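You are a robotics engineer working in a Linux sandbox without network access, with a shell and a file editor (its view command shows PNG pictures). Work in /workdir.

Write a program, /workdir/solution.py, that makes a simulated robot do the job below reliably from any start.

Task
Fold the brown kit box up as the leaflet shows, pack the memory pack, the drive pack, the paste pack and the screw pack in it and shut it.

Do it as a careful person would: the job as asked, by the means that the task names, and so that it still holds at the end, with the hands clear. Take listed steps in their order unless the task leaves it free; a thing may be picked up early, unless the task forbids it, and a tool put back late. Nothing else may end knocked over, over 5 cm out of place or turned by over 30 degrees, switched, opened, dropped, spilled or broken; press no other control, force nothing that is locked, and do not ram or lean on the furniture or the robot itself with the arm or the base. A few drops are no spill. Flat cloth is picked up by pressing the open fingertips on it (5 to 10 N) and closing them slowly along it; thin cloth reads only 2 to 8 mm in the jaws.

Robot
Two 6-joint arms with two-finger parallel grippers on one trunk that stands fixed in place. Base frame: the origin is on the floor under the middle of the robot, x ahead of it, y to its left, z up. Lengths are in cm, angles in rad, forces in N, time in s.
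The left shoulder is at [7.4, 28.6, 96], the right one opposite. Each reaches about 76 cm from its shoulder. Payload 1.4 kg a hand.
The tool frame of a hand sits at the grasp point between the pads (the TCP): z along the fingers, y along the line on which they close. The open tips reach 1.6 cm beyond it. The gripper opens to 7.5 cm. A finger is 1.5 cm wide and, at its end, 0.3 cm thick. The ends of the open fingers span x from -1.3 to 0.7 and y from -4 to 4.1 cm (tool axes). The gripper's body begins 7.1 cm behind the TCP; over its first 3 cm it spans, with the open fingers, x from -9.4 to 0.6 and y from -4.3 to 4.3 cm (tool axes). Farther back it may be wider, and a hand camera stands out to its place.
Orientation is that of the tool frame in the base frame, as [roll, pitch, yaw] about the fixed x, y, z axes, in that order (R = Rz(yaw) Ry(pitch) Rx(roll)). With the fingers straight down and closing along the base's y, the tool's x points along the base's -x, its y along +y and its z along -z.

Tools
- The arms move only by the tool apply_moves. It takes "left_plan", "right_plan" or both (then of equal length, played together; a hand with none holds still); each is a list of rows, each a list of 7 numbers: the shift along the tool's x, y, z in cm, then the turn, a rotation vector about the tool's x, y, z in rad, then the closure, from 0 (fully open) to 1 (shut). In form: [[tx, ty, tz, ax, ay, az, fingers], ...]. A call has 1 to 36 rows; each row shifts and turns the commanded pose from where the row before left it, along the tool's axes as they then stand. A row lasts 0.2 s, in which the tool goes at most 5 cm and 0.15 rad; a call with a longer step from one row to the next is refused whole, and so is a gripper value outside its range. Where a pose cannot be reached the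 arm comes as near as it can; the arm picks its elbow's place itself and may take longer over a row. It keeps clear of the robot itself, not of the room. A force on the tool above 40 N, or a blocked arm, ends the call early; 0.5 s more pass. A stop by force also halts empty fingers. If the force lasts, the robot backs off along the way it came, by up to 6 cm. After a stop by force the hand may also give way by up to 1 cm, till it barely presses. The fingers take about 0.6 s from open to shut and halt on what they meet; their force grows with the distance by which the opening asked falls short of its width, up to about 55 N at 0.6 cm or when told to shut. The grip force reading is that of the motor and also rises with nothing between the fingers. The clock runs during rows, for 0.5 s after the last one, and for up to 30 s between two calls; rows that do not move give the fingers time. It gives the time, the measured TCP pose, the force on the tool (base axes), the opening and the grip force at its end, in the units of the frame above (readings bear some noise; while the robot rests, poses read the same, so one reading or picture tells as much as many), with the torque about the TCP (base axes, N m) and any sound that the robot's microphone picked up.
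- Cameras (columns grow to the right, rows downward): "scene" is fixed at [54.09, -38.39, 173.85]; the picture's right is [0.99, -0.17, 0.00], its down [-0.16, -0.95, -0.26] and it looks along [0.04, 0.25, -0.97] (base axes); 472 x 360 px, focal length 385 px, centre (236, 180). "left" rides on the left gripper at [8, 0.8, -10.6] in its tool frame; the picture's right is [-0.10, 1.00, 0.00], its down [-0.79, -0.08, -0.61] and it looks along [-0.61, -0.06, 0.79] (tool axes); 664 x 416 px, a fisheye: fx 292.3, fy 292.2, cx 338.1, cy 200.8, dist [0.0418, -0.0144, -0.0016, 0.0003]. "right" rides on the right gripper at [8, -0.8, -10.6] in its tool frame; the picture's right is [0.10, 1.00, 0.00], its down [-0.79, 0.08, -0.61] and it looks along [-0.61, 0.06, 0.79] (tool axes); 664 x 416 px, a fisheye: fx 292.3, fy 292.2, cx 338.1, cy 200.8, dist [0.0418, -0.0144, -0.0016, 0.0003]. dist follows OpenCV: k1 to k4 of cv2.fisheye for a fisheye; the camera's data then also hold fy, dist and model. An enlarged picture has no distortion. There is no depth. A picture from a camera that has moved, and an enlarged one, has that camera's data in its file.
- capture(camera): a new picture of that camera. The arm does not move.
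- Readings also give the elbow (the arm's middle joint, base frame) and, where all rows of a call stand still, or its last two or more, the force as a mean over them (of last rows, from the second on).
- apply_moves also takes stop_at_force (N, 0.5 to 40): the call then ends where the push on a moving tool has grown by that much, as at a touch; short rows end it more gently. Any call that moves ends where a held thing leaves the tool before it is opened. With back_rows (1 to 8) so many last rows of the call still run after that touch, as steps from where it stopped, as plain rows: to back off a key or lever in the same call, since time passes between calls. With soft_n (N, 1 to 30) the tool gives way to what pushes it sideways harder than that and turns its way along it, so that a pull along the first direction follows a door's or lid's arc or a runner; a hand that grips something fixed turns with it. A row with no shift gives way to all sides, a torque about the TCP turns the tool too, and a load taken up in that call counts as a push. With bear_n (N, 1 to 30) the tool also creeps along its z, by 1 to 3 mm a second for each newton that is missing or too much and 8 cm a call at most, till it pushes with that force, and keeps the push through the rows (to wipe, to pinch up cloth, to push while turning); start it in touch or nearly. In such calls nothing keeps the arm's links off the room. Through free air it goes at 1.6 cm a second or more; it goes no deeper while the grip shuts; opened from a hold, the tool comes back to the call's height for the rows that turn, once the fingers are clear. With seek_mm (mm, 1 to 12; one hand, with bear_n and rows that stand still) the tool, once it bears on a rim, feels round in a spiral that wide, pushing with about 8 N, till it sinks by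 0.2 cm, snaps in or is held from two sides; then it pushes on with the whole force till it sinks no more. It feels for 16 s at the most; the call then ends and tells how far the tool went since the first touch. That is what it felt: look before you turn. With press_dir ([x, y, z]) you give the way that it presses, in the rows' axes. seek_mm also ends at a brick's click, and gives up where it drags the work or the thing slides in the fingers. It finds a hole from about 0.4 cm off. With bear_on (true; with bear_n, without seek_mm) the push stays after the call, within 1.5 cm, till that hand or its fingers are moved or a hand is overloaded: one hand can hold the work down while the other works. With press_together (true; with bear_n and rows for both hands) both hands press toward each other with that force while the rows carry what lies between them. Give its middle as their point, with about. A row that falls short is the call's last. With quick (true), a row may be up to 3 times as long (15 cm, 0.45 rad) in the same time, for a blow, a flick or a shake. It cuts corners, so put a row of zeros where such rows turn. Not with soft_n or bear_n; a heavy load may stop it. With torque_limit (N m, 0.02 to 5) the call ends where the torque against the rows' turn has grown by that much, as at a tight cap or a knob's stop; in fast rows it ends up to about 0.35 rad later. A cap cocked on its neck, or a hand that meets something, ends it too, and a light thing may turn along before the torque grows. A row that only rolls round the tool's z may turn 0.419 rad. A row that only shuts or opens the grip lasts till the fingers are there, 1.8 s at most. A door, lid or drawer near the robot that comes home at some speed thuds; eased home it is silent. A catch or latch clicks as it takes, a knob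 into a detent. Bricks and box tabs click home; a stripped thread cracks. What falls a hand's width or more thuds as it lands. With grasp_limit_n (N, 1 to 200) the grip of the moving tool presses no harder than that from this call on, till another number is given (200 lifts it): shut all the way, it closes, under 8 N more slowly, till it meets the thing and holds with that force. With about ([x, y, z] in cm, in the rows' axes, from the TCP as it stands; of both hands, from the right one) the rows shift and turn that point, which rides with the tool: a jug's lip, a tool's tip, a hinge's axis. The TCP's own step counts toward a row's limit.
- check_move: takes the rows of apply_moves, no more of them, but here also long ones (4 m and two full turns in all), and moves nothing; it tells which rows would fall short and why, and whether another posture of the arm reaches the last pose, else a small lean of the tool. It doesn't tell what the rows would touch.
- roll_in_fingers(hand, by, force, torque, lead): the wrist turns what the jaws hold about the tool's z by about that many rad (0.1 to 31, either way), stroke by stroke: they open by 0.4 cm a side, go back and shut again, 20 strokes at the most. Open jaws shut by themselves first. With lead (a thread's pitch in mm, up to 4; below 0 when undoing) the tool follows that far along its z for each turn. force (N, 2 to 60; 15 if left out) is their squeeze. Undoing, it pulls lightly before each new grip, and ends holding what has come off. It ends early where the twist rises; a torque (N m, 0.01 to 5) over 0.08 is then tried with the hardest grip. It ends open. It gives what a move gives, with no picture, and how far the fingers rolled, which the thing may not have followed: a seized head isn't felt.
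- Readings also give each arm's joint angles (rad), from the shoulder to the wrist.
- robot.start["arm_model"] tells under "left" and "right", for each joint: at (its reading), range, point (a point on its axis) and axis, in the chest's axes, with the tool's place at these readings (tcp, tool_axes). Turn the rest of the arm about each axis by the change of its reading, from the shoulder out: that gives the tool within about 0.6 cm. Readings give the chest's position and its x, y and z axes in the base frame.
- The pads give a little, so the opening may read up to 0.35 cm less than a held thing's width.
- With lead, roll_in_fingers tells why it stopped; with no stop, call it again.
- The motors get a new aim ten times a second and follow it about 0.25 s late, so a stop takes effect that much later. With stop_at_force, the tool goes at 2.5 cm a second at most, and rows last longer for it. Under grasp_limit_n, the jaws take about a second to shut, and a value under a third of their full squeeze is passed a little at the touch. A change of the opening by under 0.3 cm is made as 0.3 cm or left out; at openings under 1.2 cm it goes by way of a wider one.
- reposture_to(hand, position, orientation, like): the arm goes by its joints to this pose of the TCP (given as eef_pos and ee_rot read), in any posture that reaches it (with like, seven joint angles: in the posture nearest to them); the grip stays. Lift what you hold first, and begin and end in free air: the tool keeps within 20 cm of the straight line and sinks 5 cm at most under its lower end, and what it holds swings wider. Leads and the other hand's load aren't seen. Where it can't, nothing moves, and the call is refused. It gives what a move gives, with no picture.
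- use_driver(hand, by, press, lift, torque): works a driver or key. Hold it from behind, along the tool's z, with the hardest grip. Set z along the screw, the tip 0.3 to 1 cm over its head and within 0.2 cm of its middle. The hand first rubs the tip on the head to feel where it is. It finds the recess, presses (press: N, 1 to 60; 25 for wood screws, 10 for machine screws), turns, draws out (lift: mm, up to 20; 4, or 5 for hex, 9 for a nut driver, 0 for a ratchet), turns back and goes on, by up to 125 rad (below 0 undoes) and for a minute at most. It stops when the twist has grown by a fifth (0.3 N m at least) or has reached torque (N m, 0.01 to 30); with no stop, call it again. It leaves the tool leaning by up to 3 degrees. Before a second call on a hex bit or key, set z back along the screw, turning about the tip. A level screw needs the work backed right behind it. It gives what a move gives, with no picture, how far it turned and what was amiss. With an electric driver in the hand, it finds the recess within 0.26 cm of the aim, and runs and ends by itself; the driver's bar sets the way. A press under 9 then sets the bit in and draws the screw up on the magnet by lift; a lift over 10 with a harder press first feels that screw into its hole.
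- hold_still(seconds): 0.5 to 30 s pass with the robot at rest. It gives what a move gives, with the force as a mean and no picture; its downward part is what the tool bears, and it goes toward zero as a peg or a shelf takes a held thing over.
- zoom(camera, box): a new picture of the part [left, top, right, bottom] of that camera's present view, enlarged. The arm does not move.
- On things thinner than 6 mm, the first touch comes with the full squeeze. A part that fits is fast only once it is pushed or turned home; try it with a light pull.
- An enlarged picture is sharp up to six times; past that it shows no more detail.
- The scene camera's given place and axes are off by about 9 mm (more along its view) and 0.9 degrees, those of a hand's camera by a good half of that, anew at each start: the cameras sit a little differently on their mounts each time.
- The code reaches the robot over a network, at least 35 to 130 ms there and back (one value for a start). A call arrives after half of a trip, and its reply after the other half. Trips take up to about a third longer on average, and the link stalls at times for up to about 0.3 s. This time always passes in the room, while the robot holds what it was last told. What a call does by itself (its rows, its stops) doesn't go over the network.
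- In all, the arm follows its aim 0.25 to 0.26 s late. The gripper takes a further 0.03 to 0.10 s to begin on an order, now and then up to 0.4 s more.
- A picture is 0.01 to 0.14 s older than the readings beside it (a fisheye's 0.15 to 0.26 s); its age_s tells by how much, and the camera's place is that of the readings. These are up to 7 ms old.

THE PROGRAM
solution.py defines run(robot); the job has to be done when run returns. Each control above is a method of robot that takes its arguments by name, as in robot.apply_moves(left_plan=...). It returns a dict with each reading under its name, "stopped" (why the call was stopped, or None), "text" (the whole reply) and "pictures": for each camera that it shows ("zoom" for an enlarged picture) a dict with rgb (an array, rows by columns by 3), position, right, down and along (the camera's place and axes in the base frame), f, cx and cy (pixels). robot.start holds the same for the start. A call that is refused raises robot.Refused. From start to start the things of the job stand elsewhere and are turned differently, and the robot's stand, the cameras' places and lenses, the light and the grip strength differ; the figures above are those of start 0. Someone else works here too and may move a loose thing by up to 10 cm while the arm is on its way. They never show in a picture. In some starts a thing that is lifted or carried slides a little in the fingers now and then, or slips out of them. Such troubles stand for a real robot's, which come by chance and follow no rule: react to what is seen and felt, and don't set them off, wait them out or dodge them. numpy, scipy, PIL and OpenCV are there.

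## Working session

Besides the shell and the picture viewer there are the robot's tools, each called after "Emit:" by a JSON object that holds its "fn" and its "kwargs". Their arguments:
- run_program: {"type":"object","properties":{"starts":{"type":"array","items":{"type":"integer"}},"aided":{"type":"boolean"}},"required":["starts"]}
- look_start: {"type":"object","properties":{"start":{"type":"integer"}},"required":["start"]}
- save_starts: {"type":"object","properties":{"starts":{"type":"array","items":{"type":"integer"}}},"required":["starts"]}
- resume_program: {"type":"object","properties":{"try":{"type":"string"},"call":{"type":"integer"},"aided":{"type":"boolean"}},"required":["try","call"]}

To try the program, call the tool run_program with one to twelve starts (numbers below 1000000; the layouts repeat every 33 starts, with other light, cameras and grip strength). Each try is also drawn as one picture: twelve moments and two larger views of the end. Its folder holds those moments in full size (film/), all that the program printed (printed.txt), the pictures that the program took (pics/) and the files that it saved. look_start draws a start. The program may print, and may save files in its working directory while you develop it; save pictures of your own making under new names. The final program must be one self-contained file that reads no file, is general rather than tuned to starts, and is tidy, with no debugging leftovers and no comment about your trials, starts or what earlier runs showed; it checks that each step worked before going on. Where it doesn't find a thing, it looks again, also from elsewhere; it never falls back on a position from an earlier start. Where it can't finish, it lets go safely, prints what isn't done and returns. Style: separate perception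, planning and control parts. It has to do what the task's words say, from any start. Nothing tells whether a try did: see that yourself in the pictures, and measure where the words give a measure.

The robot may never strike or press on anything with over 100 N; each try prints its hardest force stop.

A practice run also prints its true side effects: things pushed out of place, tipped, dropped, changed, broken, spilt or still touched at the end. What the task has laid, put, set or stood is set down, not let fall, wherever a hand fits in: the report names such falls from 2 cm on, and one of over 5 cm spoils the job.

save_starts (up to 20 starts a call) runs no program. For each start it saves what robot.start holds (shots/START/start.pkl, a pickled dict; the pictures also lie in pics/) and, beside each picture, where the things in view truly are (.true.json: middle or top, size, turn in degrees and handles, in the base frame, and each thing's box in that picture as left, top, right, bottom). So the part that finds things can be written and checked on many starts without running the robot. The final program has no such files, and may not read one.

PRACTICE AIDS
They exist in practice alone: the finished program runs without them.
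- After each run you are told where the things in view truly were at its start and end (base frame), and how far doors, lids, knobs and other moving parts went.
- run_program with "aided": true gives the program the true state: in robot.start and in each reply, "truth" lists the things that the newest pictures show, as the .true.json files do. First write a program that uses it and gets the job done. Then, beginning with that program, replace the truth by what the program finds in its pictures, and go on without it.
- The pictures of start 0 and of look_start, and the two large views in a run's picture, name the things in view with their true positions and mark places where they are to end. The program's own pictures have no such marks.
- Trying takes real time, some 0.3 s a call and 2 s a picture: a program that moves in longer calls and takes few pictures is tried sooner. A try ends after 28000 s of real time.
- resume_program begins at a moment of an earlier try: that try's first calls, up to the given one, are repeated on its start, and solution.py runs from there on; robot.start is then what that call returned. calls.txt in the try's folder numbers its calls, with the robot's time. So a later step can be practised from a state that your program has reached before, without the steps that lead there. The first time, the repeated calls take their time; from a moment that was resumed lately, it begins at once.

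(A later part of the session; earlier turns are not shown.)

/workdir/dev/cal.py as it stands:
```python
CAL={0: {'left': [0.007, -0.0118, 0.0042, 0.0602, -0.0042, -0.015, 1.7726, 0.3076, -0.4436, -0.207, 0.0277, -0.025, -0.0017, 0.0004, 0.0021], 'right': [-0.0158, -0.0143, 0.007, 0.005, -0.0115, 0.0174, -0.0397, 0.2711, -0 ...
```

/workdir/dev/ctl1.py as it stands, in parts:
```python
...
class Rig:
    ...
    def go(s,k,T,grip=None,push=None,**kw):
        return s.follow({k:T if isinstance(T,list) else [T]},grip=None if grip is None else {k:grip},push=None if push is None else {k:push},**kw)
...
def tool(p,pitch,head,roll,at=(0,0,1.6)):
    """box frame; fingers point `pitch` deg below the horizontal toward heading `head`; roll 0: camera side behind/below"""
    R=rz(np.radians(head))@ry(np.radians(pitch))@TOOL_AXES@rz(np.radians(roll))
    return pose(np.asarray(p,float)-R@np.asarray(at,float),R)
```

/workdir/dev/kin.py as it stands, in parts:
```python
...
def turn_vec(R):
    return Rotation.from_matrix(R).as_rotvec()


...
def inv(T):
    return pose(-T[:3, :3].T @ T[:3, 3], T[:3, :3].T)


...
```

```bash
cd /workdir; cat dev/ctl1.py dev/ops_dev.py dev/e5.py dev/fake.py; cat runs/021_start20/printed.txt | head -60
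```

```text
from kin import *
import json
SIDES=("left","right")
FRICTION=np.array([0.0048,0.015,0.008,0.007,0.007,0.0078])
KQ=np.array([80,80,80,10,10,10.])
SAG=np.array([0,.001,.0015,.0045,.002,0]); PLAY=np.array([.003,.001,0,0,.001,0])
np.set_printoptions(precision=2,suppress=True,linewidth=170)
def aim_tool(z,x):
    z=unit(z); x=unit(np.asarray(x,float)-np.dot(x,z)*z)
    return np.stack([x,np.cross(z,x),z],1)
def grav(side,q):
    P,A,T=arm_chain(side,q)
    ms=[(1,1.4,(P[1]+P[2])/2),(2,1.0,(P[2]+P[3])/2),(3,0.47,(P[3]+P[4])/2),(4,0.4,P[4]+T[:3,2]*2),(5,0.7,P[4]+T[:3,2]*8+T[:3,0]*.3)]
    return np.array([sum(A[j]@np.cross(c-P[j],[0,0,-9.81*m])/100 for l,m,c in ms if l>=j) for j in range(6)])
KEEP=('aim','goal','grip','way','push','at','bias')
class Rig:
    def __init__(s,robot,cal,state=None):
        s.robot=robot; s.cal={k:np.array(v) for k,v in cal.items()}; s.T={};s.q={};s.truth={}
        s.way={k:np.zeros(6) for k in SIDES}; s.bias={k:np.array([0,-.003,0,0,0,0.]) for k in SIDES}
        s.grip={k:0.0 for k in SIDES}; s.push={k:np.zeros(3) for k in SIDES}; s.at={k:np.array([0,0,1.6]) for k in SIDES}
        s.read(robot.start)
        s.aim={k:forward(k,s.q[k]) for k in SIDES}
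        s.goal={k:s.T[k].copy() for k in SIDES}
        if isinstance(state,str):
            S=json.load(open('/workdir/runs/'+state+'/states.json')); state=S[max((t for t in S if float(t)<=robot.start['t']+.01),key=float)]
            for n in KEEP:
                for k in SIDES: getattr(s,n)[k]=np.array(state[n][k])
            s.read(robot.start)
        s.take(robot.start); s.sc=robot.start.get('pictures',{}).get('scene'); s.states={}
    def dq(s,k,q): return s.cal[k][:6]+SAG*grav(k,q)
    def to_q(s,k,T):
        q,m=inverse(k,pose(-s.cal[k][6:9])@T); q=q-s.dq(k,q)
        return q,min(m,(q-Q_LOW).min(),(Q_HIGH-q).min())
    def to_T(s,k,q): return pose(s.cal[k][6:9])@forward(k,q+s.dq(k,q))
    def take(s,r):
        for t in r.get('truth',[]) or []: s.truth[t['name'].replace('brown kit box ','')]=dict(t,t=r.get('t',s.r.get('t')))
    def read(s,r):
        s.r=r
        for k in SIDES:
            s.q[k]=np.array(r[k+'_joint angles'])[[0,1,3,4,5,6]]
            s.T[k]=s.to_T(k,s.q[k]-PLAY*s.way[k])
    def send(s,aims,grips,**kw):
        A2={k:[] for k in aims}; G2={k:[] for k in aims}; last=dict(s.aim)
        for i in range(len(next(iter(aims.values())))):
            m=max(int(np.ceil(max(d/4.8,a/.14,1e-3))) for d,a in (gap(last[k],aims[k][i]) for k in aims))
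            for k in aims:
                A2[k]+=[blend(last[k],aims[k][i],(j+1)/m) for j in range(m)]; G2[k]+=[grips[k][i]]*m; last[k]=aims[k][i]
        aims,grips=A2,G2
        n=len(next(iter(aims.values())))
        for a in range(0,n,36):
            plans={}
            for k,A in aims.items():
                rows=[]
                for T,g in zip(A[a:a+36],grips[k][a:a+36]):
                    D=inv(s.aim[k])@T; s.aim[k]=T
                    rows.append([*map(float,D[:3,3]),*map(float,turn_vec(D[:3,:3])),float(g)]); s.grip[k]=g
                plans[k+'_plan']=rows
            r=s.robot.apply_moves(**plans,**kw); s.read(r); s.take(r)
            odd=[l for l in r['text'].split('\n') if not l.startswith(('t:','left_','right_','chest','left joints','right joints','stops so far'))]
            if odd: print('  !!',str(odd)[:330])
            if r['stopped'] or 'out of reach' in r['text']:
                for k in aims:
                    if r['stopped'] or k+' hand out of reach' in r['text']: s.anchor(k)
                break
        s.states[str(r['t'])]={n:{k:np.round(getattr(s,n)[k],7).tolist() for k in SIDES} for n in KEEP}
        json.dump(s.states,open('states.json','w'))
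        return r
    def resync(s,k):
        s.aim[k]=forward(k,s.q[k]); s.goal[k]=s.T[k].copy(); s.way[k]=np.zeros(6); s.push[k]=np.zeros(3)
    def anchor(s,k):
        q=s.q[k]+s.bias[k]; T=forward(k,q)
        r=s.robot.reposture_to(hand=k,position=T[:3,3].tolist(),orientation=Rotation.from_matrix(T[:3,:3]).as_euler('xyz').tolist(),like=np.insert(q,2,0).tolist())
        s.read(r); s.take(r); s.aim[k]=T; s.goal[k]=s.T[k].copy(); s.push[k]=np.zeros(3)
    def felt(s,k):
        e=inverse(k,s.aim[k])[0]-s.q[k]-s.bias[k]-s.way[k]*FRICTION
        P,A,T=arm_chain(k,s.q[k]); J=np.cross(A,apply(T,s.at[k])-P)/100
        W=1/(KQ*np.array([.002,.004,.004,.004,.003,.003]))
        return np.linalg.lstsq(J*W[:,None],e*KQ*W,rcond=None)[0]
    def follow(s,paths,step=2.0,astep=0.08,grip=None,joint=False,push=None,free=False,**kw):
        n=len(next(iter(paths.values()))); Q={k:[] for k in paths}; last=dict(s.goal); G={k:[] for k in paths}
        for i in range(n):
            m=1
            for k in paths:
                d,a=gap(last[k],paths[k][i]); m=max(m,int(np.ceil(max(d/step,a/astep)*(1.4 if joint else 1))))
            for k in paths:
                q0,(q1,mg)=s.to_q(k,last[k])[0],s.to_q(k,paths[k][i])
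                if mg<0.0: print('  margin',k,i,mg,q1)
                for j in range(1,m+1):
                    Q[k].append(q0+(q1-q0)*j/m if joint else s.to_q(k,blend(last[k],paths[k][i],j/m))[0])
                last[k]=paths[k][i]
        aims={}; run={}
        for k in paths:
            F0=s.push[k]; F1=np.asarray((push or {}).get(k,F0),float); s.push[k]=F1
            x=s.to_q(k,s.goal[k])[0] if F0.any() else s.q[k]-PLAY*s.way[k]; aims[k]=[]; run[k]=np.zeros(6)
            for i,q in enumerate(Q[k]):
                d=q-x; go=np.abs(d)>.001
                run[k]=np.where(go,np.where(np.sign(d)==s.way[k],run[k],0)+np.abs(d),run[k])
                s.way[k]=np.where(go,np.sign(d),s.way[k]); x=np.where(go,q,x)
                P,A,T=arm_chain(k,q); F=F0+(F1-F0)*min(1,(i+1)/min(3,len(Q[k])))
                tau=np.cross(A,apply(T,s.at[k])-P)@F/100
                aims[k].append(forward(k,np.clip(x+tau/KQ+s.bias[k]+s.way[k]*(FRICTION+PLAY),Q_LOW+.003,Q_HIGH-.003)))
            s.goal[k]=paths[k][-1]
            gk=(grip or {}).get(k,s.grip[k])
            G[k]=list(np.linspace(*gk,len(aims[k]))) if isinstance(gk,tuple) else [gk]*len(aims[k])
            Q[k]=x
        r=s.send(aims,G,**kw)
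        for k in paths:
            if (free or joint) and not s.push[k].any() and not r['stopped']:
                e=Q[k]+PLAY*s.way[k]-s.q[k]
                s.bias[k]=s.bias[k]+np.where(run[k]>.008,0.3*np.clip(e,-.01,.01),0)
        return r
    def go(s,k,T,grip=None,push=None,**kw):
        return s.follow({k:T if isinstance(T,list) else [T]},grip=None if grip is None else {k:grip},push=None if push is None else {k:push},**kw)
    def settle(s,k,n=3,tol=0.12):
        for i in range(n):
            if gap(s.T[k],s.goal[k])[0]<tol: break
            s.go(k,s.goal[k],free=True)
        return gap(s.T[k],s.goal[k])
    def fingers(s,k,g,**kw):
        return s.send({k:[s.aim[k]]},{k:[g]},**kw)
    def wait(s,t=.5):
        r=s.robot.hold_still(seconds=t); s.read(r); s.take(r); return r
    def cap(s,cam):
        r=s.robot.capture(camera=cam); s.take(r); return r['pictures'][cam]
    def zoom(s,cam,box):
        r=s.robot.zoom(camera=cam,box=[float(b) for b in box]); s.take(r); return r['pictures']['zoom']
    def scene_at(s,p,half):
        if s.sc is None: s.sc=s.cap('scene')
        c=s.sc
        d=np.asarray(p)-c['position'];z=d@c['along'];u=c['cx']+c['f']*(d@c['right'])/z;v=c['cy']+c['f']*(d@c['down'])/z;h=half*c['f']/z
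        return s.zoom('scene',[max(0,u-h*1.3),max(0,v-h),min(472,u+h*1.3),min(360,v+h)])
    def box(s):
        b=s.truth['brown kit box']; return pose([*b['centre'][:2],74],rz(np.radians(b['yaw'])))
    def A(s,n): return s.truth[TRUE_NAME[n]]['now']
    def ang(s,all=False):
        b=s.truth['brown kit box']
        return f"{b['centre'][0]},{b['centre'][1]} y{b['yaw']:.0f} "+(f"TILT{b['tilt']} " if b['tilt'] else '')+' '.join(f"{k}={s.truth[n]['now']:.0f}"+('' if s.truth[n]['t']==s.r['t'] else '?') for k,n in TRUE_NAME.items() if n in s.truth and (all or abs(s.truth[n]['now'])>.4))
def tool(p,pitch,head,roll,at=(0,0,1.6)):
    """box frame; fingers point `pitch` deg below the horizontal toward heading `head`; roll 0: camera side behind/below"""
    R=rz(np.radians(head))@ry(np.radians(pitch))@TOOL_AXES@rz(np.radians(roll))
    return pose(np.asarray(p,float)-R@np.asarray(at,float),R)
from kin import *
from box0 import *
from hand_dev import *
from ctl1 import *
rad=np.radians
def panel_points(n,step=0.8):
    poly=np.array(PANELS[n][3]); pts=[]
    for a,b in zip(poly,np.roll(poly,-1,0)):
        m=int(np.ceil(np.linalg.norm(b-a)/step)); pts+=[a+(b-a)*i/m for i in range(m)]
    lo,hi=poly.min(0),poly.max(0); G=np.stack(np.meshgrid(np.arange(lo[0]+.6,hi[0],1.5),np.arange(lo[1]+.3,hi[1],1.5)),-1).reshape(-1,2)
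    pts=np.vstack([pts,G[inside(poly,G)]]); return np.c_[pts,np.zeros(len(pts))]
POINTS={n:panel_points(n) for n in NAMES}
def standing(ang,skip=()):
    F=frames(ang); P=np.vstack([apply(F[n],POINTS[n]) for n in NAMES if n not in skip]); return P[P[:,2]>.6]
def reach(g,k,T):
    q,m=g.to_q(k,T); return min(m,2.8-q[2],q[1]+.1)
# crease frame: x out along the flat flap, z up, origin on the table under the hinge
CREASE={'sideL':((-9.15,0),(-1,0),4.78),'sideR':((9.15,0),(1,0),4.78),'wingL':((-8.76,18),(-1,0),3.89),'wingR':((8.76,18),(1,0),3.89),'flap':((0,22.24),(0,1),3.9),'inner':((0,-11.3),(0,-1),5.0)}
def crease(n,along=0):
    p,o,L=CREASE[n]; o=np.array([*o,0.]); t=np.cross([0,0,1],o)
    return pose(np.array([*p,0])+along*t,np.stack([o,t,[0,0,1]],1)),L
def astride(C,inner,lean,w,face,tilt):
    """tool pose with the inner fingertip at (x, z) of the crease frame, the outer one raised by lean"""
    R=ry(-rad(lean))@rx(rad(tilt))@np.array([[0,face,0],[face,0,0],[0,0,-1.]])
    corner=-0.4*np.sign(R[2,0])*min(1,abs(tilt)/10)
    return C@pose(np.array([inner[0],0,inner[1]])-R@[corner,-face*w/2,TIP],R)
def choose_grip(g,k,B,n,ang,d,leans,alongs):
    best=None; P=apply(B,standing(ang,(n,'top') if n=='inner' else (n,)).reshape(-1,3))
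    for along in alongs:
        C,L=crease(n,along); C=B@C
        for face in (1,-1):
            for tilt in (0,-8,8,-16,16,-24,24):
                for lean in leans:
                    Ts=[(astride(C,(-d,CARD),-3,7.5,face,tilt),7.5),(astride(C,(-d,4),0,7.5,face,tilt),7.5),(astride(C,(-d,CARD),lean,5,face,tilt),5),(astride(C,(-d,CARD),lean,7.5,face,tilt),7.5)]
                    m=min(reach(g,k,T) for T,w in Ts)
                    if m<.1: continue
                    if min(apply(T,hand_corners(w))[:,2].min() for T,w in Ts)<TABLE+1: continue
                    if len(P) and min(hand_clearance(T,w,P).min() for T,w in Ts)<.5: continue
                    sc=lean-.7*abs(tilt)-abs(along)+20*min(m,.3)
                    if best is None or sc>best[0]: best=(sc,C,L,face,tilt,lean,along,m)
                    break
    return best
def travel(g,k,T,grip=None,high=9):
    up=lambda A:pose([0,0,max(0,TABLE+high-apply(A,[0,0,TIP])[2])])@A
    g.go(k,up(g.goal[k]),push=[0,0,0],step=3)
    g.go(k,up(T),joint=True,step=4,astep=.12,grip=grip)
    g.go(k,T,free=True)
def nip(g,k,n,ang,log=print):
    B=g.box(); th=ang.get(n,0)+(ang.get('top',0) if n=='inner' else 0); L=CREASE[n][2]; flat=th<7
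    d=min(7.5-L*np.cos(rad(th))-(.6 if flat else .7),L+.5); last=d>L-.4
    _,C,L,face,tilt,top,along,m=choose_grip(g,k,B,n,ang,d,(50,42,35,28,22) if th<22 else (35,28,22),(0,) if 'wing' in n else (0,-2,2,-4,4))
    log(n,'from',th,'d %.1f'%d,'face',face,'tilt',tilt,'lean',top,'along',along,'m %.2f'%m)
    l0=-3.5 if flat else 1
    at=lambda z,lean,w,x=-d:astride(C,(x,z),lean,w,face,tilt)
    def rep(tag):
        w=g.r[k+'_grip_width']; M=inv(g.box()@inv(B)@C)@g.T[k]
        log('  ',tag,apply(M,(0,-face*w/2,TIP))[::2].round(1),apply(M,(0,face*w/2,TIP))[::2].round(1),'w',w,g.r[k+'_finger_force'],g.A(n),g.A('top') if n=='inner' else '')
    T=at(1+L*np.sin(rad(th)),l0,7.5)
    if gap(g.goal[k],T)[0]>6 or gap(g.goal[k],T)[1]>1.2: travel(g,k,T,grip=0)
    else: g.go(k,T,grip=0,free=True)
    g.settle(k)
    g.at[k]=np.array([0,-face*2.5,TIP])
    g.go(k,at(CARD,l0,7.5),step=.5); g.go(k,[g.goal[k]]*3,push=[0,0,-12])
    w=d+L*np.cos(rad(th))
    g.go(k,[at(CARD,l0,w)]*2,grip=1,grasp_limit_n=5); g.fingers(k,1); rep('shut')
    for lean in (top/3,top*2/3,top):
        w=g.r[k+'_grip_width']; g.go(k,at(CARD,lean,max(w-.4,0)),step=.5,astep=.05,grasp_limit_n=7); rep('lean')
    for i in range(5):
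        if w-g.r[k+'_grip_width']<.3 and i: break
        w=g.r[k+'_grip_width']; g.go(k,[at(CARD,top,max(w-.4,0))]*3,step=.5); rep('more')
    if last:
        w=g.r[k+'_grip_width']; g.at[k]=np.array([0,0,TIP])
        g.go(k,[at(CARD,9,w)],step=.5,astep=.05); rep('flat')
    w=g.r[k+'_grip_width']; lean=9 if last else top
    g.go(k,[at(CARD+.5,lean,w)]*2,push=[0,0,0])
    g.go(k,at(CARD+1,lean,7.5),grip=(1-w/7.5,0),step=.5,grasp_limit_n=200); g.anchor(k)
    g.go(k,at(6,lean/2,7.5),step=1.5); rep('off')
def angles(g): return {n:g.A(n) for n in HINGES if TRUE_NAME[n] in g.truth}
def run(robot):
    g=Rig(robot,CAL[20])
    g.go('right',pose([0,-12,5])@g.goal['right'],free=True)
    for n in ('sideL','sideR'):
        for i in range(5):
            a=angles(g)
            if a.get(n,0)>76: break
            nip(g,'left',n,a)
    g.wait(20); print(g.ang())
import sys,pickle,json; sys.path.insert(0,'dev'); sys.path.insert(0,'.')
from maps import truth
class Fake:
    def __init__(s,n): s.start=pickle.load(open(f'shots/{n}/start.pkl','rb')); s.start['truth']=list(truth(n).values())
  margin right 0 -0.38341267728595696 [-0.8   0.99  0.24  1.88  1.59 -0.8 ]
sideL from 0.0 d 2.1 face 1 tilt 0 lean 42 along 0 m 0.18
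   shut [-1.6 -0. ] [ 4.8 -0.3] w 6.34 6.4 0.0 
   lean [-1.   0.1] [2.2 0.9] w 3.33 0.1 0.0 
   lean [-0.9  0.1] [-0.9  0.1] w 0.0 25.8 0.0 
   lean [-1.2 -0.1] [-1.2 -0.1] w 0.0 25.6 0.0 
   more [-1.2 -0.1] [-1.2 -0.1] w 0.0 25.7 0.0 
   off [-2.9  6.1] [4.1 8.8] w 7.51 0.1 0.0 
sideL from 0.0 d 2.1 face -1 tilt 0 lean 50 along 4 m 0.10
  !! ["left hand out of reach, approached as far as the arm can: row 3 (row 3: the arm would meet the robot's body; short by 1.1 cm and 0.0 rad)"]
  !! ["left hand out of reach, approached as far as the arm can: row 1 (row 1: the arm would meet the robot's body; short by 0.5 cm and 0.017 rad)"]
  !! ["left hand out of reach, approached as far as the arm can: row 1 (row 1: the arm would meet the robot's body; short by 2.0 cm and 0.07 rad)"]
  !! ["left hand out of reach, approached as far as the arm can: row 1 (row 1: the arm would meet the robot's body; short by 1.3 cm and 0.017 rad)"]
   shut [0.6 4.1] [2.7 4. ] w 2.11 0.2 0.0 
   lean [-1.   0.3] [-1.   0.3] w 0.0 0.0 0.0 
   lean [-1.6  0.4] [-1.6  0.4] w 0.0 0.1 0.0 
   lean [-1.9  0.4] [-1.9  0.4] w 0.0 0.0 0.0 
   more [-1.8  0.4] [-1.8  0.4] w 0.0 0.1 0.0 
   off [-2.   5.9] [4.8 9.1] w 7.51 0.1 0.0 
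sideL from 0.0 d 2.1 face -1 tilt 0 lean 50 along 4 m 0.10
  !! ["left hand out of reach, approached as far as the arm can: row 3 (row 3: the arm would meet the robot's body; short by 1.5 cm and 0.0 rad)"]
  !! ["left hand out of reach, approached as far as the arm can: row 1 (row 1: the arm would meet the robot's body; short by 0.9 cm and 0.017 rad)"]
Traceback (most recent call last):
  File "solution.py", line 424, in run
    nip(g,'left',n,a)
    ~~~^^^^^^^^^^^^^^
  File "solution.py", line 401, in nip
    g.go(k,at(CARD,l0,7.5),step=.5); g.go(k,[g.goal[k]]*3,push=[0,0,-12])
    ~~~~^^^^^^^^^^^^^^^^^^^^^^^^^^^
  File "solution.py", line 314, in go
    return s.follow({k:T if isinstance(T,list) else [T]},grip=None if grip is None else {k:grip},push=None if push is None else {k:push},**kw)
           ~~~~~~~~^^^^^^^^^^^^^^^^^^^^^^^^^^^^^^^^^^^^^^^^^^^^^^^^^^^^^^^^^^^^^^^^^^^^^^^^^^^^^^^^^^^^^^^^^^^^^^^^^^^^^^^^^^^^^^^^^^^^^^^^^^^
  File "solution.py", line 307, in follow
    r=s.send(aims,G,**kw)
  File "solution.py", line 264, in send
    if r['stopped'] or k+' hand out of reach' in r['text']: s.anchor(k)
                                                            ~~~~~~~~^^^
  File "solution.py", line 273, in anchor
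    r=s.robot.reposture_to(hand=k,position=T[:3,3].tolist(),orientation=Rotation.from_matrix(T[:3,:3]).as_euler('xyz').tolist(),like=np.insert(q,2,0).tolist())
Refused: it found no way there; nothing moved
```

View /workdir/start0/pics/000_scene.png

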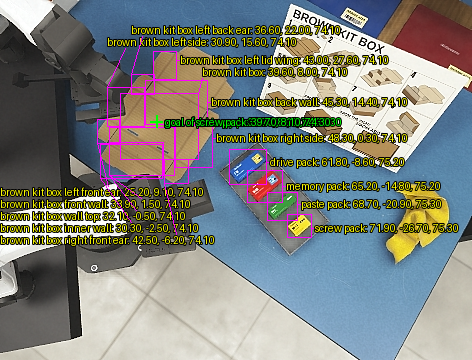

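```bash
cd /workdir; ls runs; ls runs/021_start20 tmp; cat maps.py maps2.py sheet.py mk.sh; cat dev/util.py; cat shots/0/pics/000_scene.true.json | head -c 3000
```

```text
003_start18
004_start25
005_start25
006_start25
007_start0
007_start20
007_start9
008_start9
009_start0
010_start9
011_start9
012_start9
013_start9
014_start9
015_start9
016_start9
017_start20
017_start9
018_start9
019_start9
020_start9
021_start20
runs/021_start20:
calls.txt
film
film.png
pics
printed.txt
solution.py
states.json

tmp:
007_start0.pkl
007_start20.pkl
007_start9.pkl
leaf.png
rect.npy
s.png
sheet0.png
sheet1.png
sheet2.png
views.pkl
import pickle,json,numpy as np,cv2
def truth(n):
    T={}
    for c in ['scene','left','right']:
        for t in json.load(open(f'shots/{n}/pics/000_{c}.true.json'))['things']: T[t['name']]=t
    return T
if __name__=='__main__':
  S=2.6
  tiles=[]
  for n in range(33):
    s=pickle.load(open(f'shots/{n}/start.pkl','rb'));p=s['pictures']['scene']
    ys=60-np.arange(int(120*S))/S; xs=100-np.arange(int(100*S))/S
    X,Y=np.meshgrid(xs,ys,indexing='ij')
    d=np.stack([X,Y,0*X+74],-1)-p['position']
    z=d@p['along'];u=p['cx']+p['f']*(d@p['right'])/z;v=p['cy']+p['f']*(d@p['down'])/z
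    im=cv2.remap(p['rgb'],u.astype('f4'),v.astype('f4'),cv2.INTER_LINEAR)
    px=lambda x,y:(int((60-y)*S),int((100-x)*S))
    for y in (30,-30):
        cv2.circle(im,px(6,y),int(48*S),(255,0,255),1);cv2.circle(im,px(6,y),int(66*S),(0,255,0),1)
    cv2.circle(im,px(40,0),3,(255,0,0),-1)
    cv2.putText(im,str(n),(5,20),0,0.7,(255,0,0),2)
    tiles.append(im)
    T=truth(n)
    print(n,[ (round(np.hypot(T[k]['centre'][0]-6,T[k]['centre'][1]-30)),round(np.hypot(T[k]['centre'][0]-6,T[k]['centre'][1]+30))) for k in ('brown kit box','drive pack','memory pack','paste pack','screw pack')])
  tiles+=[0*tiles[0]]*3
  im=np.vstack([np.hstack(tiles[i*6:i*6+6]) for i in range(6)])
  cv2.imwrite('tmp/s.png',im[...,::-1])
import pickle,json,numpy as np,cv2,sys
sys.path.insert(0,'dev')
from box0 import *
from maps import truth
S=2.7
tiles=[]
X0,Y0,A0=map(float,sys.argv[1:4])
for n in range(33):
    s=pickle.load(open(f'shots/{n}/start.pkl','rb'));p=s['pictures']['scene']
    ys=50-np.arange(int(85*S))/S; xs=85-np.arange(int(80*S))/S
    X,Y=np.meshgrid(xs,ys,indexing='ij')
    d=np.stack([X,Y,0*X+74],-1)-p['position']
    z=d@p['along'];u=p['cx']+p['f']*(d@p['right'])/z;v=p['cy']+p['f']*(d@p['down'])/z
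    im=cv2.remap(p['rgb'],u.astype('f4'),v.astype('f4'),cv2.INTER_LINEAR)
    px=lambda x,y:(int((50-y)*S),int((85-x)*S))
    B=pose([X0,Y0,0],rz(np.radians(A0)))
    for k in NAMES:
        P=apply(B,[(*q,0) for q in PANELS[k][3]]); cv2.polylines(im,[np.array([px(*q[:2]) for q in P])],True,(255,255,0) if k!='base' else (255,0,0),1)
    cv2.putText(im,str(n),(5,20),0,0.7,(255,0,0),2)
    tiles.append(im)
tiles+=[0*tiles[0]]*2
im=np.vstack([np.hstack(tiles[i*7:i*7+7]) for i in range(5)])
cv2.imwrite('tmp/s.png',im[...,::-1])
import sys
from PIL import Image,ImageDraw
def sheet(files,out,cols=3,w=None):
    ims=[Image.open(f).convert('RGB') for f in files]
    if w: ims=[i.resize((w,int(i.height*w/i.width)),Image.LANCZOS) for i in ims]
    W=max(i.width for i in ims);H=max(i.height for i in ims)
    rows=(len(ims)+cols-1)//cols
    s=Image.new('RGB',(W*min(cols,len(ims)),H*rows))
    for k,(i,f) in enumerate(zip(ims,files)):
        ImageDraw.Draw(i).text((3,3),f.split('/')[-1][:-4],fill=(255,0,0),font_size=14)
        s.paste(i,((k%cols)*W,(k//cols)*H))
    s.save(out)
if __name__=='__main__':
    sheet(sys.argv[3:],'/workdir/tmp/s.png',int(sys.argv[1]),int(sys.argv[2]))
#!/bin/bash
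# concatenate dev files into solution.py
cd /workdir; cat "$@" | grep -v -E '^from (kin|ctl0|ctl1|box0|cal|[a-z0-9_]+_dev) import \*' > solution.py
import json,numpy as np,cv2,glob,pickle
from PIL import Image
from kin import *
np.set_printoptions(precision=3,suppress=True,linewidth=170)
def load(f):
    f=f.replace('.png','').replace('.json','')
    p=json.load(open(f+'.json'))
    for k in ('position','right','down','along','dist'):
        if k in p: p[k]=np.array(p[k])
    p['rgb']=np.array(Image.open(f+'.png').convert('RGB')); return p
def cam_pose(p):
    U,_,Vt=np.linalg.svd(np.stack([p['right'],p['down'],p['along']],1)); return pose(p['position'],U@Vt)
def proj(p,pts,C=None):
    d=apply(inv(cam_pose(p) if C is None else C),pts)
    if p.get('model')=='fisheye':
        r=np.hypot(d[...,0],d[...,1])+1e-9; t=np.arctan2(r,d[...,2]); k=p['dist']
        s=t*(1+k[0]*t**2+k[1]*t**4+k[2]*t**6+k[3]*t**8)/r
        return np.stack([p['cx']+p['f']*s*d[...,0],p['cy']+p['fy']*s*d[...,1]],-1)
    return np.stack([p['cx']+p['f']*d[...,0]/d[...,2],p['cy']+p['f']*d[...,1]/d[...,2]],-1)
{"time_s": 0.0, "things": [{"name": "brown kit box", "centre": [39.6, 8.0, 74.1], "size": [18.3, 12.3, 0.3], "yaw": -42.0, "tilt": 0, "foot_top_z": [74.0, 74.3], "box": [120, 93, 198, 159]}, {"name": "memory pack", "centre": [65.2, -14.8, 75.2], "size": [8.5, 4.2, 1.7], "yaw": 29.0, "tilt": 0, "foot_top_z": [74.4, 76.1], "box": [247, 170, 282, 202]}, {"name": "brown kit box inside", "top": [39.7, 8.1, 74.3], "size": [15.6, 8.6], "yaw": -42.0}, {"name": "drive pack", "centre": [61.8, -8.6, 75.2], "size": [9.8, 4.0, 1.7], "yaw": 29.0, "tilt": 0, "foot_top_z": [74.4, 76.1], "box": [229, 149, 266, 184]}, {"name": "paste pack", "centre": [68.7, -20.9, 75.3], "size": [8.0, 2.8, 1.8], "yaw": 29.0, "tilt":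 0, "foot_top_z": [74.4, 76.2], "box": [267, 192, 297, 220]}, {"name": "screw pack", "centre": [71.9, -26.7, 75.3], "size": [5.0, 3.4, 1.8], "yaw": 29.0, "tilt": 0, "foot_top_z": [74.4, 76.2], "box": [287, 214, 311, 237]}, {"name": "brown kit box left front ear", "centre": [25.2, 9.1, 74.1], "handles": [[24.4, 6.7, 74.1]], "moves": "turns", "axis": [-0.75, 0.66, 0.0], "pivot": [27.0, 11.3, 74.1], "now": -0.0, "shut_open": [90.0, 0.0], "box": [97, 119, 119, 143]}, {"name": "brown kit box front wall", "centre": [33.9, 1.5, 74.1], "moves": "turns", "axis": [-0.75, 0.66, 0.0], "pivot": [35.5, 3.4, 74.1], "now": -0.0, "shut_open": [90.0, 0.0], "box": [109, 127, 174, 175]}, {"name": "brown kit box wall top", "centre": [32.1, -0.5, 74.1], "moves": "turns", "axis": [-0.75, 0.66, 0.0], "pivot": [32.3, -0.2, 74.1], "now": -0.0, "shut_open": [90.0, 0.0], "box": [109, 142, 163, 175]}, {"name": "brown kit box inner wall", "centre": [30.3, -2.5, 74.1], "handles": [[29.3, -3.7, 74.1]], "moves": "turns", "axis": [-0.75, 0.66, 0.0], "pivot": [31.9, -0.7, 74.1], "now": -0.0, "shut_open": [90.0, 0.0], "box": [100, 144, 162, 178]}, {"name": "brown kit box left side", "centre": [30.9, 15.6, 74.1], "moves": "turns", "axis": [0.66, 0.75, 0.0], "pivot": [32.8, 14.0, 74.1], "now": 0.0, "shut_open": [90.0, 0.0], "box": [107, 87, 144, 126]}, {"name": "brown kit box left back ear", "centre": [36.6, 22.0, 74.1], "handles": [[38.7, 22.9, 74.1]], "moves": "turns", "axis": [0.75, -0.66, 0.0], "pivot": [34.8, 20.0, 74.1], "now": 0.0, "shut_open": [90.0, 0.0], "box": [131, 74, 154, 94]}, {"name": "brown kit box right front ear", "centre": [42.5, -6.2, 74.1], "handles": [[40.6, -7.7, 74.1]], "moves": "turns", "axis": [-0.75, 0.66, 0.0], "pivot": [44.5, -4.1, 74.1], "now": -0.0, "shut_open": [90.0, 0.0], "box":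 [164, 159, 188, 183]}, {"name": "brown kit box back wall", "centre": [45.3, 14.4, 74.1], "moves": "turns", "axis": [0.75, -0.66, 0.0], "pivot": [43.7, 12.6, 74.1], "now": -0.0, "shut_open": [90.0, 0.0], "box": [145, 80, 207, 124]}, {"name": "brown kit box right side", "centre": [48.3, 0.3, 74.1], "moves": "turns", "axis": [-0.66, -0.75, 0.0], "pivot": [46.5, 1.9, 74.1], "now": 0.0, "shut_open": [90.0, 0.0], "box": [175, 125, 212, 167]}, {"name": "brown kit box left lid wing", "cent
```

```bash
cd /workdir; python3 -c "
from PIL import Image
i=Image.open('tmp/leaf.png');print(i.size)
"; ls runs/021_start20/film | head -20; cat runs/021_start20/calls.txt | head -30 | cut -c1-200
```

```text
(1888, 1440)
00_0s.png
01_6s.png
02_11s.png
03_16s.png
04_22s.png
05_28s.png
06_42s.png
07_49s.png
08_55s.png
09_60s.png
10_65s.png
11_66s.png
1 2.2 s apply_moves
2 3.5 s apply_moves
3 5.7 s apply_moves
4 7.5 s apply_moves
5 8.3 s apply_moves
6 9.2 s apply_moves
7 10.2 s apply_moves
8 11.4 s apply_moves
9 12.5 s apply_moves
10 13.3 s apply_moves
11 16.4 s apply_moves
12 18.2 s apply_moves
13 19.8 s apply_moves
14 21.0 s apply_moves
15 22.1 s apply_moves
16 24.5 s apply_moves
17 25.3 s reposture_to
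18 27.0 s apply_moves
19 28.3 s apply_moves
20 36.1 s apply_moves
21 36.9 s apply_moves
22 38.2 s apply_moves
23 39.0 s reposture_to
24 39.9 s apply_moves
25 40.7 s reposture_to
26 41.5 s apply_moves
27 42.4 s reposture_to
28 43.2 s apply_moves
29 44.0 s reposture_to
30 46.1 s apply_moves
```

View /workdir/tmp/leaf.png

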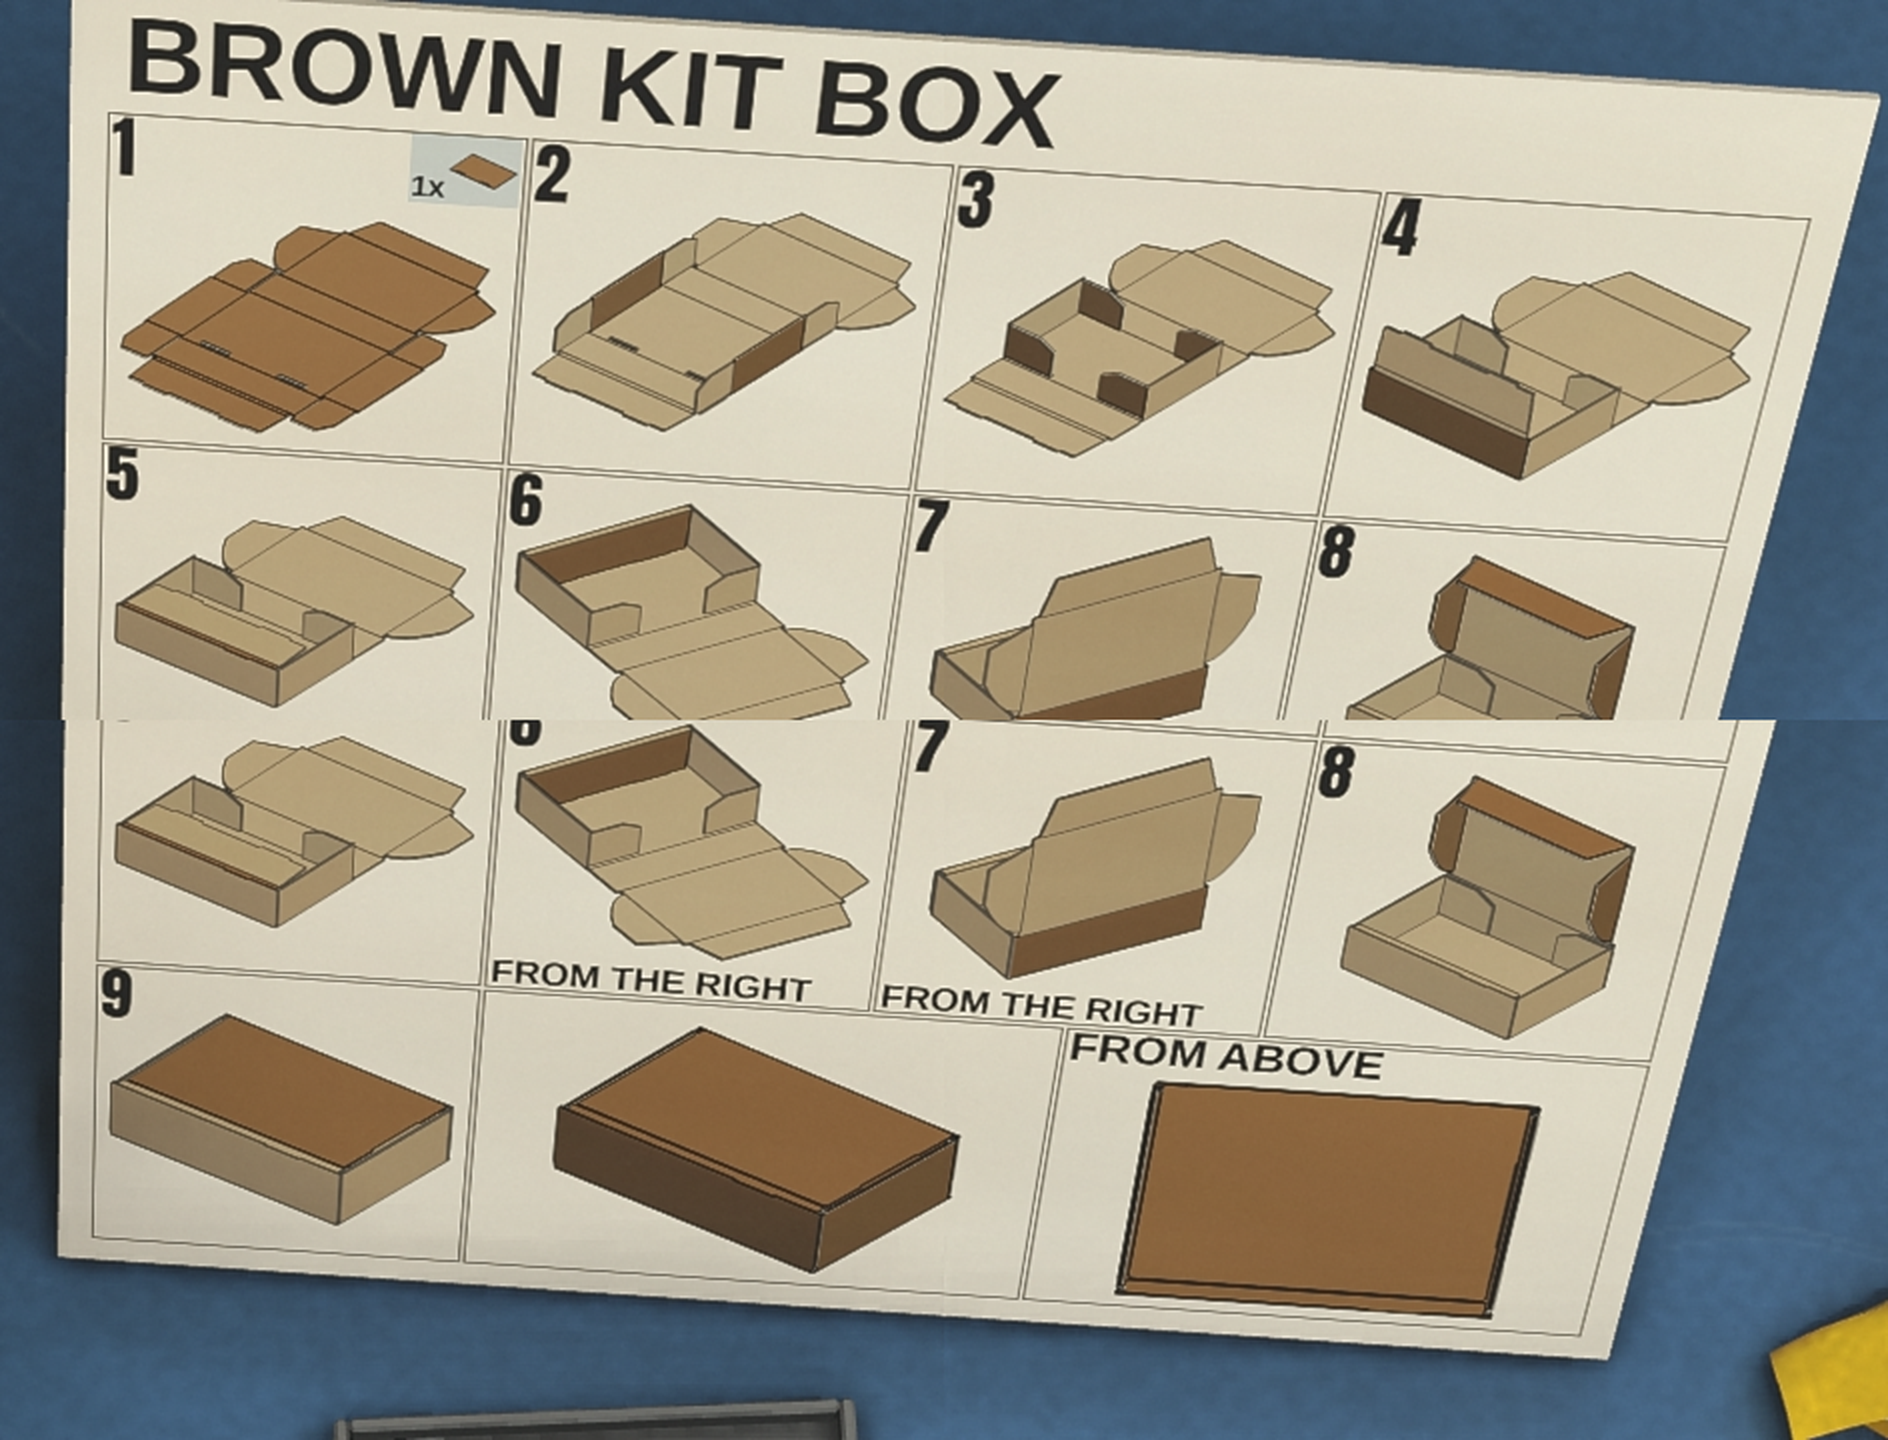

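View /workdir/runs/021_start20/film.png

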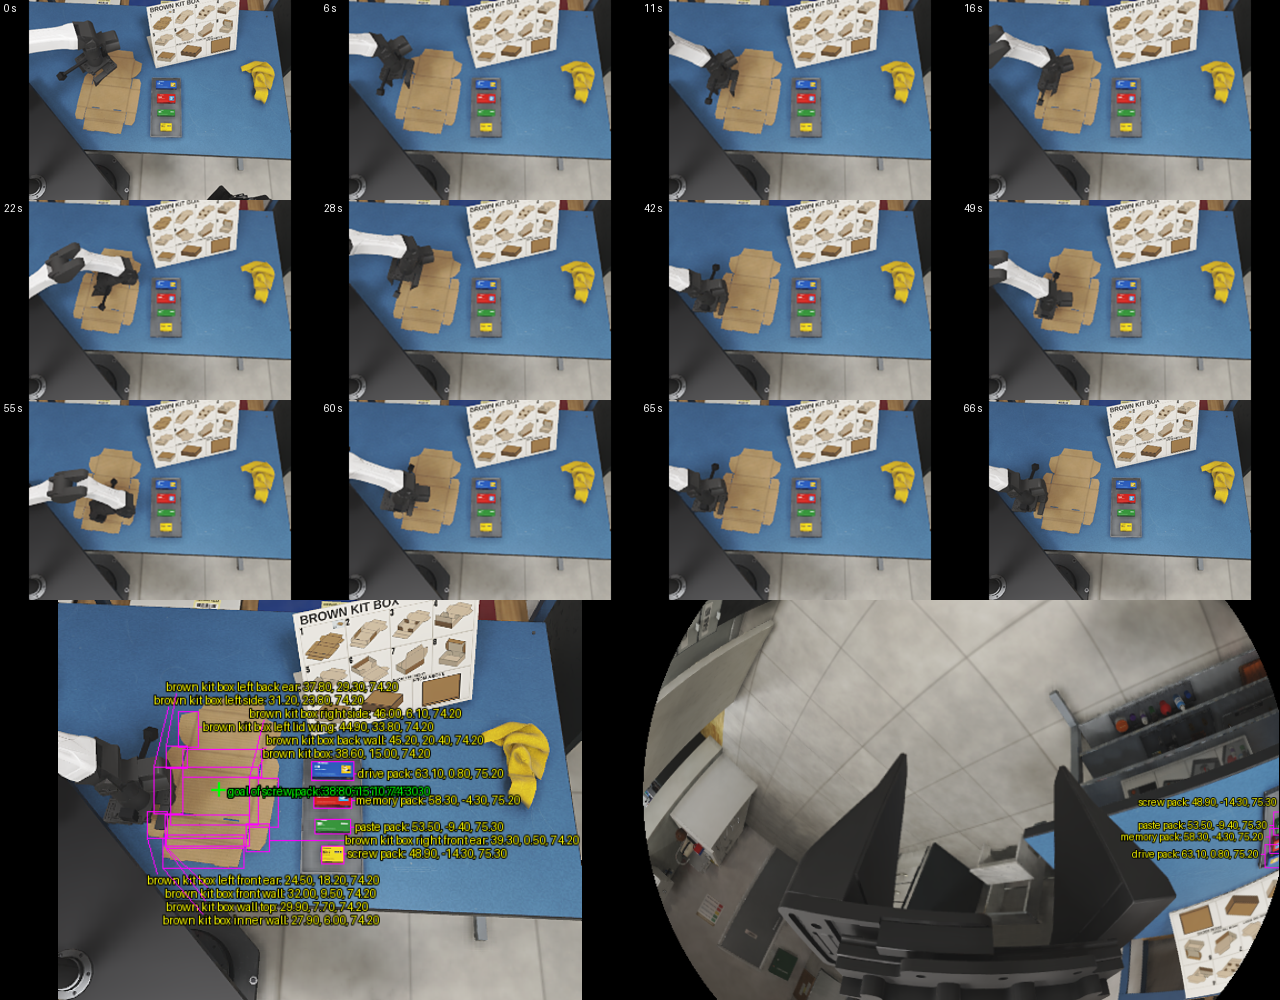

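```bash
cd /workdir; cat > dev/e6.py <<'EOF'
import re
def probe(g,k,path):
    rows=[];last=g.aim[k]
    for T in path:
        D=inv(last)@T; last=T; rows.append([*map(float,D[:3,3]),*map(float,turn_vec(D[:3,:3])),0.0])
    try: t=g.robot.check_move(**{k+'_plan':rows})['text']
    except g.robot.Refused as e: t='REFUSED '+str(e)
    return t
def run(robot):
    g=Rig(robot,CAL[9]); out=[]
    g.go('right',tool((35,-35,92),90,0,0),joint=True)
    for y in (0,10,20,30,42):
        g.go('left',tool((40,y,90),90,0,0),joint=True)
        for roll in (0,50,100,-50,-100):
            for z in (75,82):
                path=[tool((42,y,88),90,0,roll/2),tool((42,y,z),90,0,roll)]+[tool((x,y,z),90,0,roll) for x in range(40,8,-1)]
                out.append(dict(k='left',path=[T.tolist() for T in path],text=probe(g,'left',path),tag=[y,roll,z]))
    g.go('left',tool((38,30,92),90,0,0),joint=True)
    for hp,hr in ((90,0),(55,0),(55,90)):
        g.go('right',tool((36,-2,80),hp,43,hr),joint=True)
        for roll in (0,50,100,-50,-100):
            for pitch in (90,60):
                path=[tool((38,30,88),90,0,roll/2),tool((38,30,78),pitch,-30,roll)]+[tool((38,y,78),pitch,-30,roll) for y in range(28,-4,-1)]
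                out.append(dict(k='left',path=[T.tolist() for T in path],text=probe(g,'left',path),tag=['arm',hp,hr,roll,pitch],q=g.q['right'].tolist()))
    json.dump(out,open('probe.json','w'))
EOF
./mk.sh dev/kin.py dev/box0.py dev/cal.py dev/hand_dev.py dev/ctl1.py dev/ops_dev.py dev/e6.py
```

```text
(no output)
```

Emit:
{"fn": "run_program", "kwargs": {"starts": [9]}}

```text
start 9: the program ran to its end; ended at 37 s after 90 calls; force stops 0; side effects: none; picture: runs/022_start9/film.png
truly, at the start (base frame, cm): brown kit box middle [45.8, 12.2, 74.1], turned -29.0 degrees; memory pack middle [63.8, -6.5, 75.2], turned -46.0 degrees; brown kit box inside top [45.9, 12.3, 74.3], turned -29.0 degrees; drive pack middle [68.8, -1.6, 75.2], turned -46.0 degrees; paste pack middle [58.7, -11.3, 75.3], turned -46.0 degrees; screw pack middle [53.8, -15.9, 75.3], turned -46.0 degrees; brown kit box left front ear middle [31.5, 10.2, 74.1], turned to -0.0 degrees (shut 90.0, open 0.0); brown kit box left side middle [35.8, 17.8, 74.1], turned to 0.0 degrees (shut 90.0, open 0.0); brown kit box front wall middle [41.7, 4.7, 74.1], turned to -0.0 degrees (shut 90.0, open 0.0); brown kit box wall top middle [40.3, 2.3, 74.1], turned to -0.0 degrees (shut 90.0, open 0.0); brown kit box inner wall middle [39.0, -0.1, 74.1], turned to -0.0 degrees (shut 90.0, open 0.0); brown kit box left back ear middle [39.9, 25.2, 74.1], turned to 0.0 degrees (shut 90.0, open 0.0); brown kit box back wall middle [50.0, 19.7, 74.1], turned to -0.0 degrees (shut 90.0, open 0.0); brown kit box right front ear middle [51.7, -1.1, 74.1], turned to -0.0 degrees (shut 90.0, open 0.0); brown kit box left lid wing middle [45.0, 32.0, 74.1], turned to 0.0 degrees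 (shut 90.0, open 0.0); brown kit box right side middle [55.9, 6.5, 74.1], turned to 0.0 degrees (shut 90.0, open 0.0)
truly, at the end (base frame, cm): brown kit box middle [45.8, 12.2, 74.1], turned -29.0 degrees; memory pack middle [63.8, -6.5, 75.2], turned -46.0 degrees; brown kit box inside top [45.9, 12.3, 74.3], turned -29.0 degrees; drive pack middle [68.8, -1.6, 75.2], turned -46.0 degrees; paste pack middle [58.7, -11.3, 75.3], turned -46.0 degrees; screw pack middle [53.8, -15.9, 75.3], turned -46.0 degrees; brown kit box inner wall middle [39.0, -0.1, 74.1], turned to -0.0 degrees (shut 90.0, open 0.0); brown kit box wall top middle [40.3, 2.3, 74.1], turned to -0.0 degrees (shut 90.0, open 0.0); brown kit box front wall middle [41.7, 4.7, 74.1], turned to -0.0 degrees (shut 90.0, open 0.0); brown kit box left front ear middle [31.5, 10.2, 74.1], turned to -0.0 degrees (shut 90.0, open 0.0); brown kit box right front ear middle [51.7, -1.1, 74.1], turned to -0.0 degrees (shut 90.0, open 0.0); brown kit box left back ear middle [39.9, 25.2, 74.1], turned to 0.0 degrees (shut 90.0, open 0.0); brown kit box left lid wing middle [45.0, 32.0, 74.1], turned to 0.0 degrees (shut 90.0, open 0.0); brown kit box left side middle [35.8, 17.8, 74.1], turned to 0.0 degrees (shut 90.0, open 0.0); brown kit box right side middle [55.9, 6.5, 74.1], turned to 0.0 degrees (shut 90.0, open 0.0); brown kit box back wall middle [50.0, 19.7, 74.1], turned to -0.0 degrees (shut 90.0, open 0.0)
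truly, parts that move: brown kit box left front ear turns from 90 (shut) to 0 (open) degrees: -0 at the start, -0 to -0 on the way, -0 at the end; brown kit box left side turns from 90 (shut) to 0 (open) degrees: 0 at the start, 0 to 0 on the way, 0 at the end; brown kit box front wall turns from 90 (shut) to 0 (open) degrees: -0 at the start, -0 to -0 on the way, -0 at the end; brown kit box wall top turns from 90 (shut) to 0 (open) degrees: -0 at the start, -0 to -0 on the way, -0 at the end; brown kit box inner wall turns from 90 (shut) to 0 (open) degrees: -0 at the start, -0 to -0 on the way, -0 at the end; brown kit box left back ear turns from 90 (shut) to 0 (open) degrees: 0 at the start, 0 to 0 on the way, 0 at the end; brown kit box back wall turns from 90 (shut) to 0 (open) degrees: -0 at the start, -0 to -0 on the way, -0 at the end; brown kit box right front ear turns from 90 (shut) to 0 (open) degrees: -0 at the start, -0 to -0 on the way, -0 at the end
```

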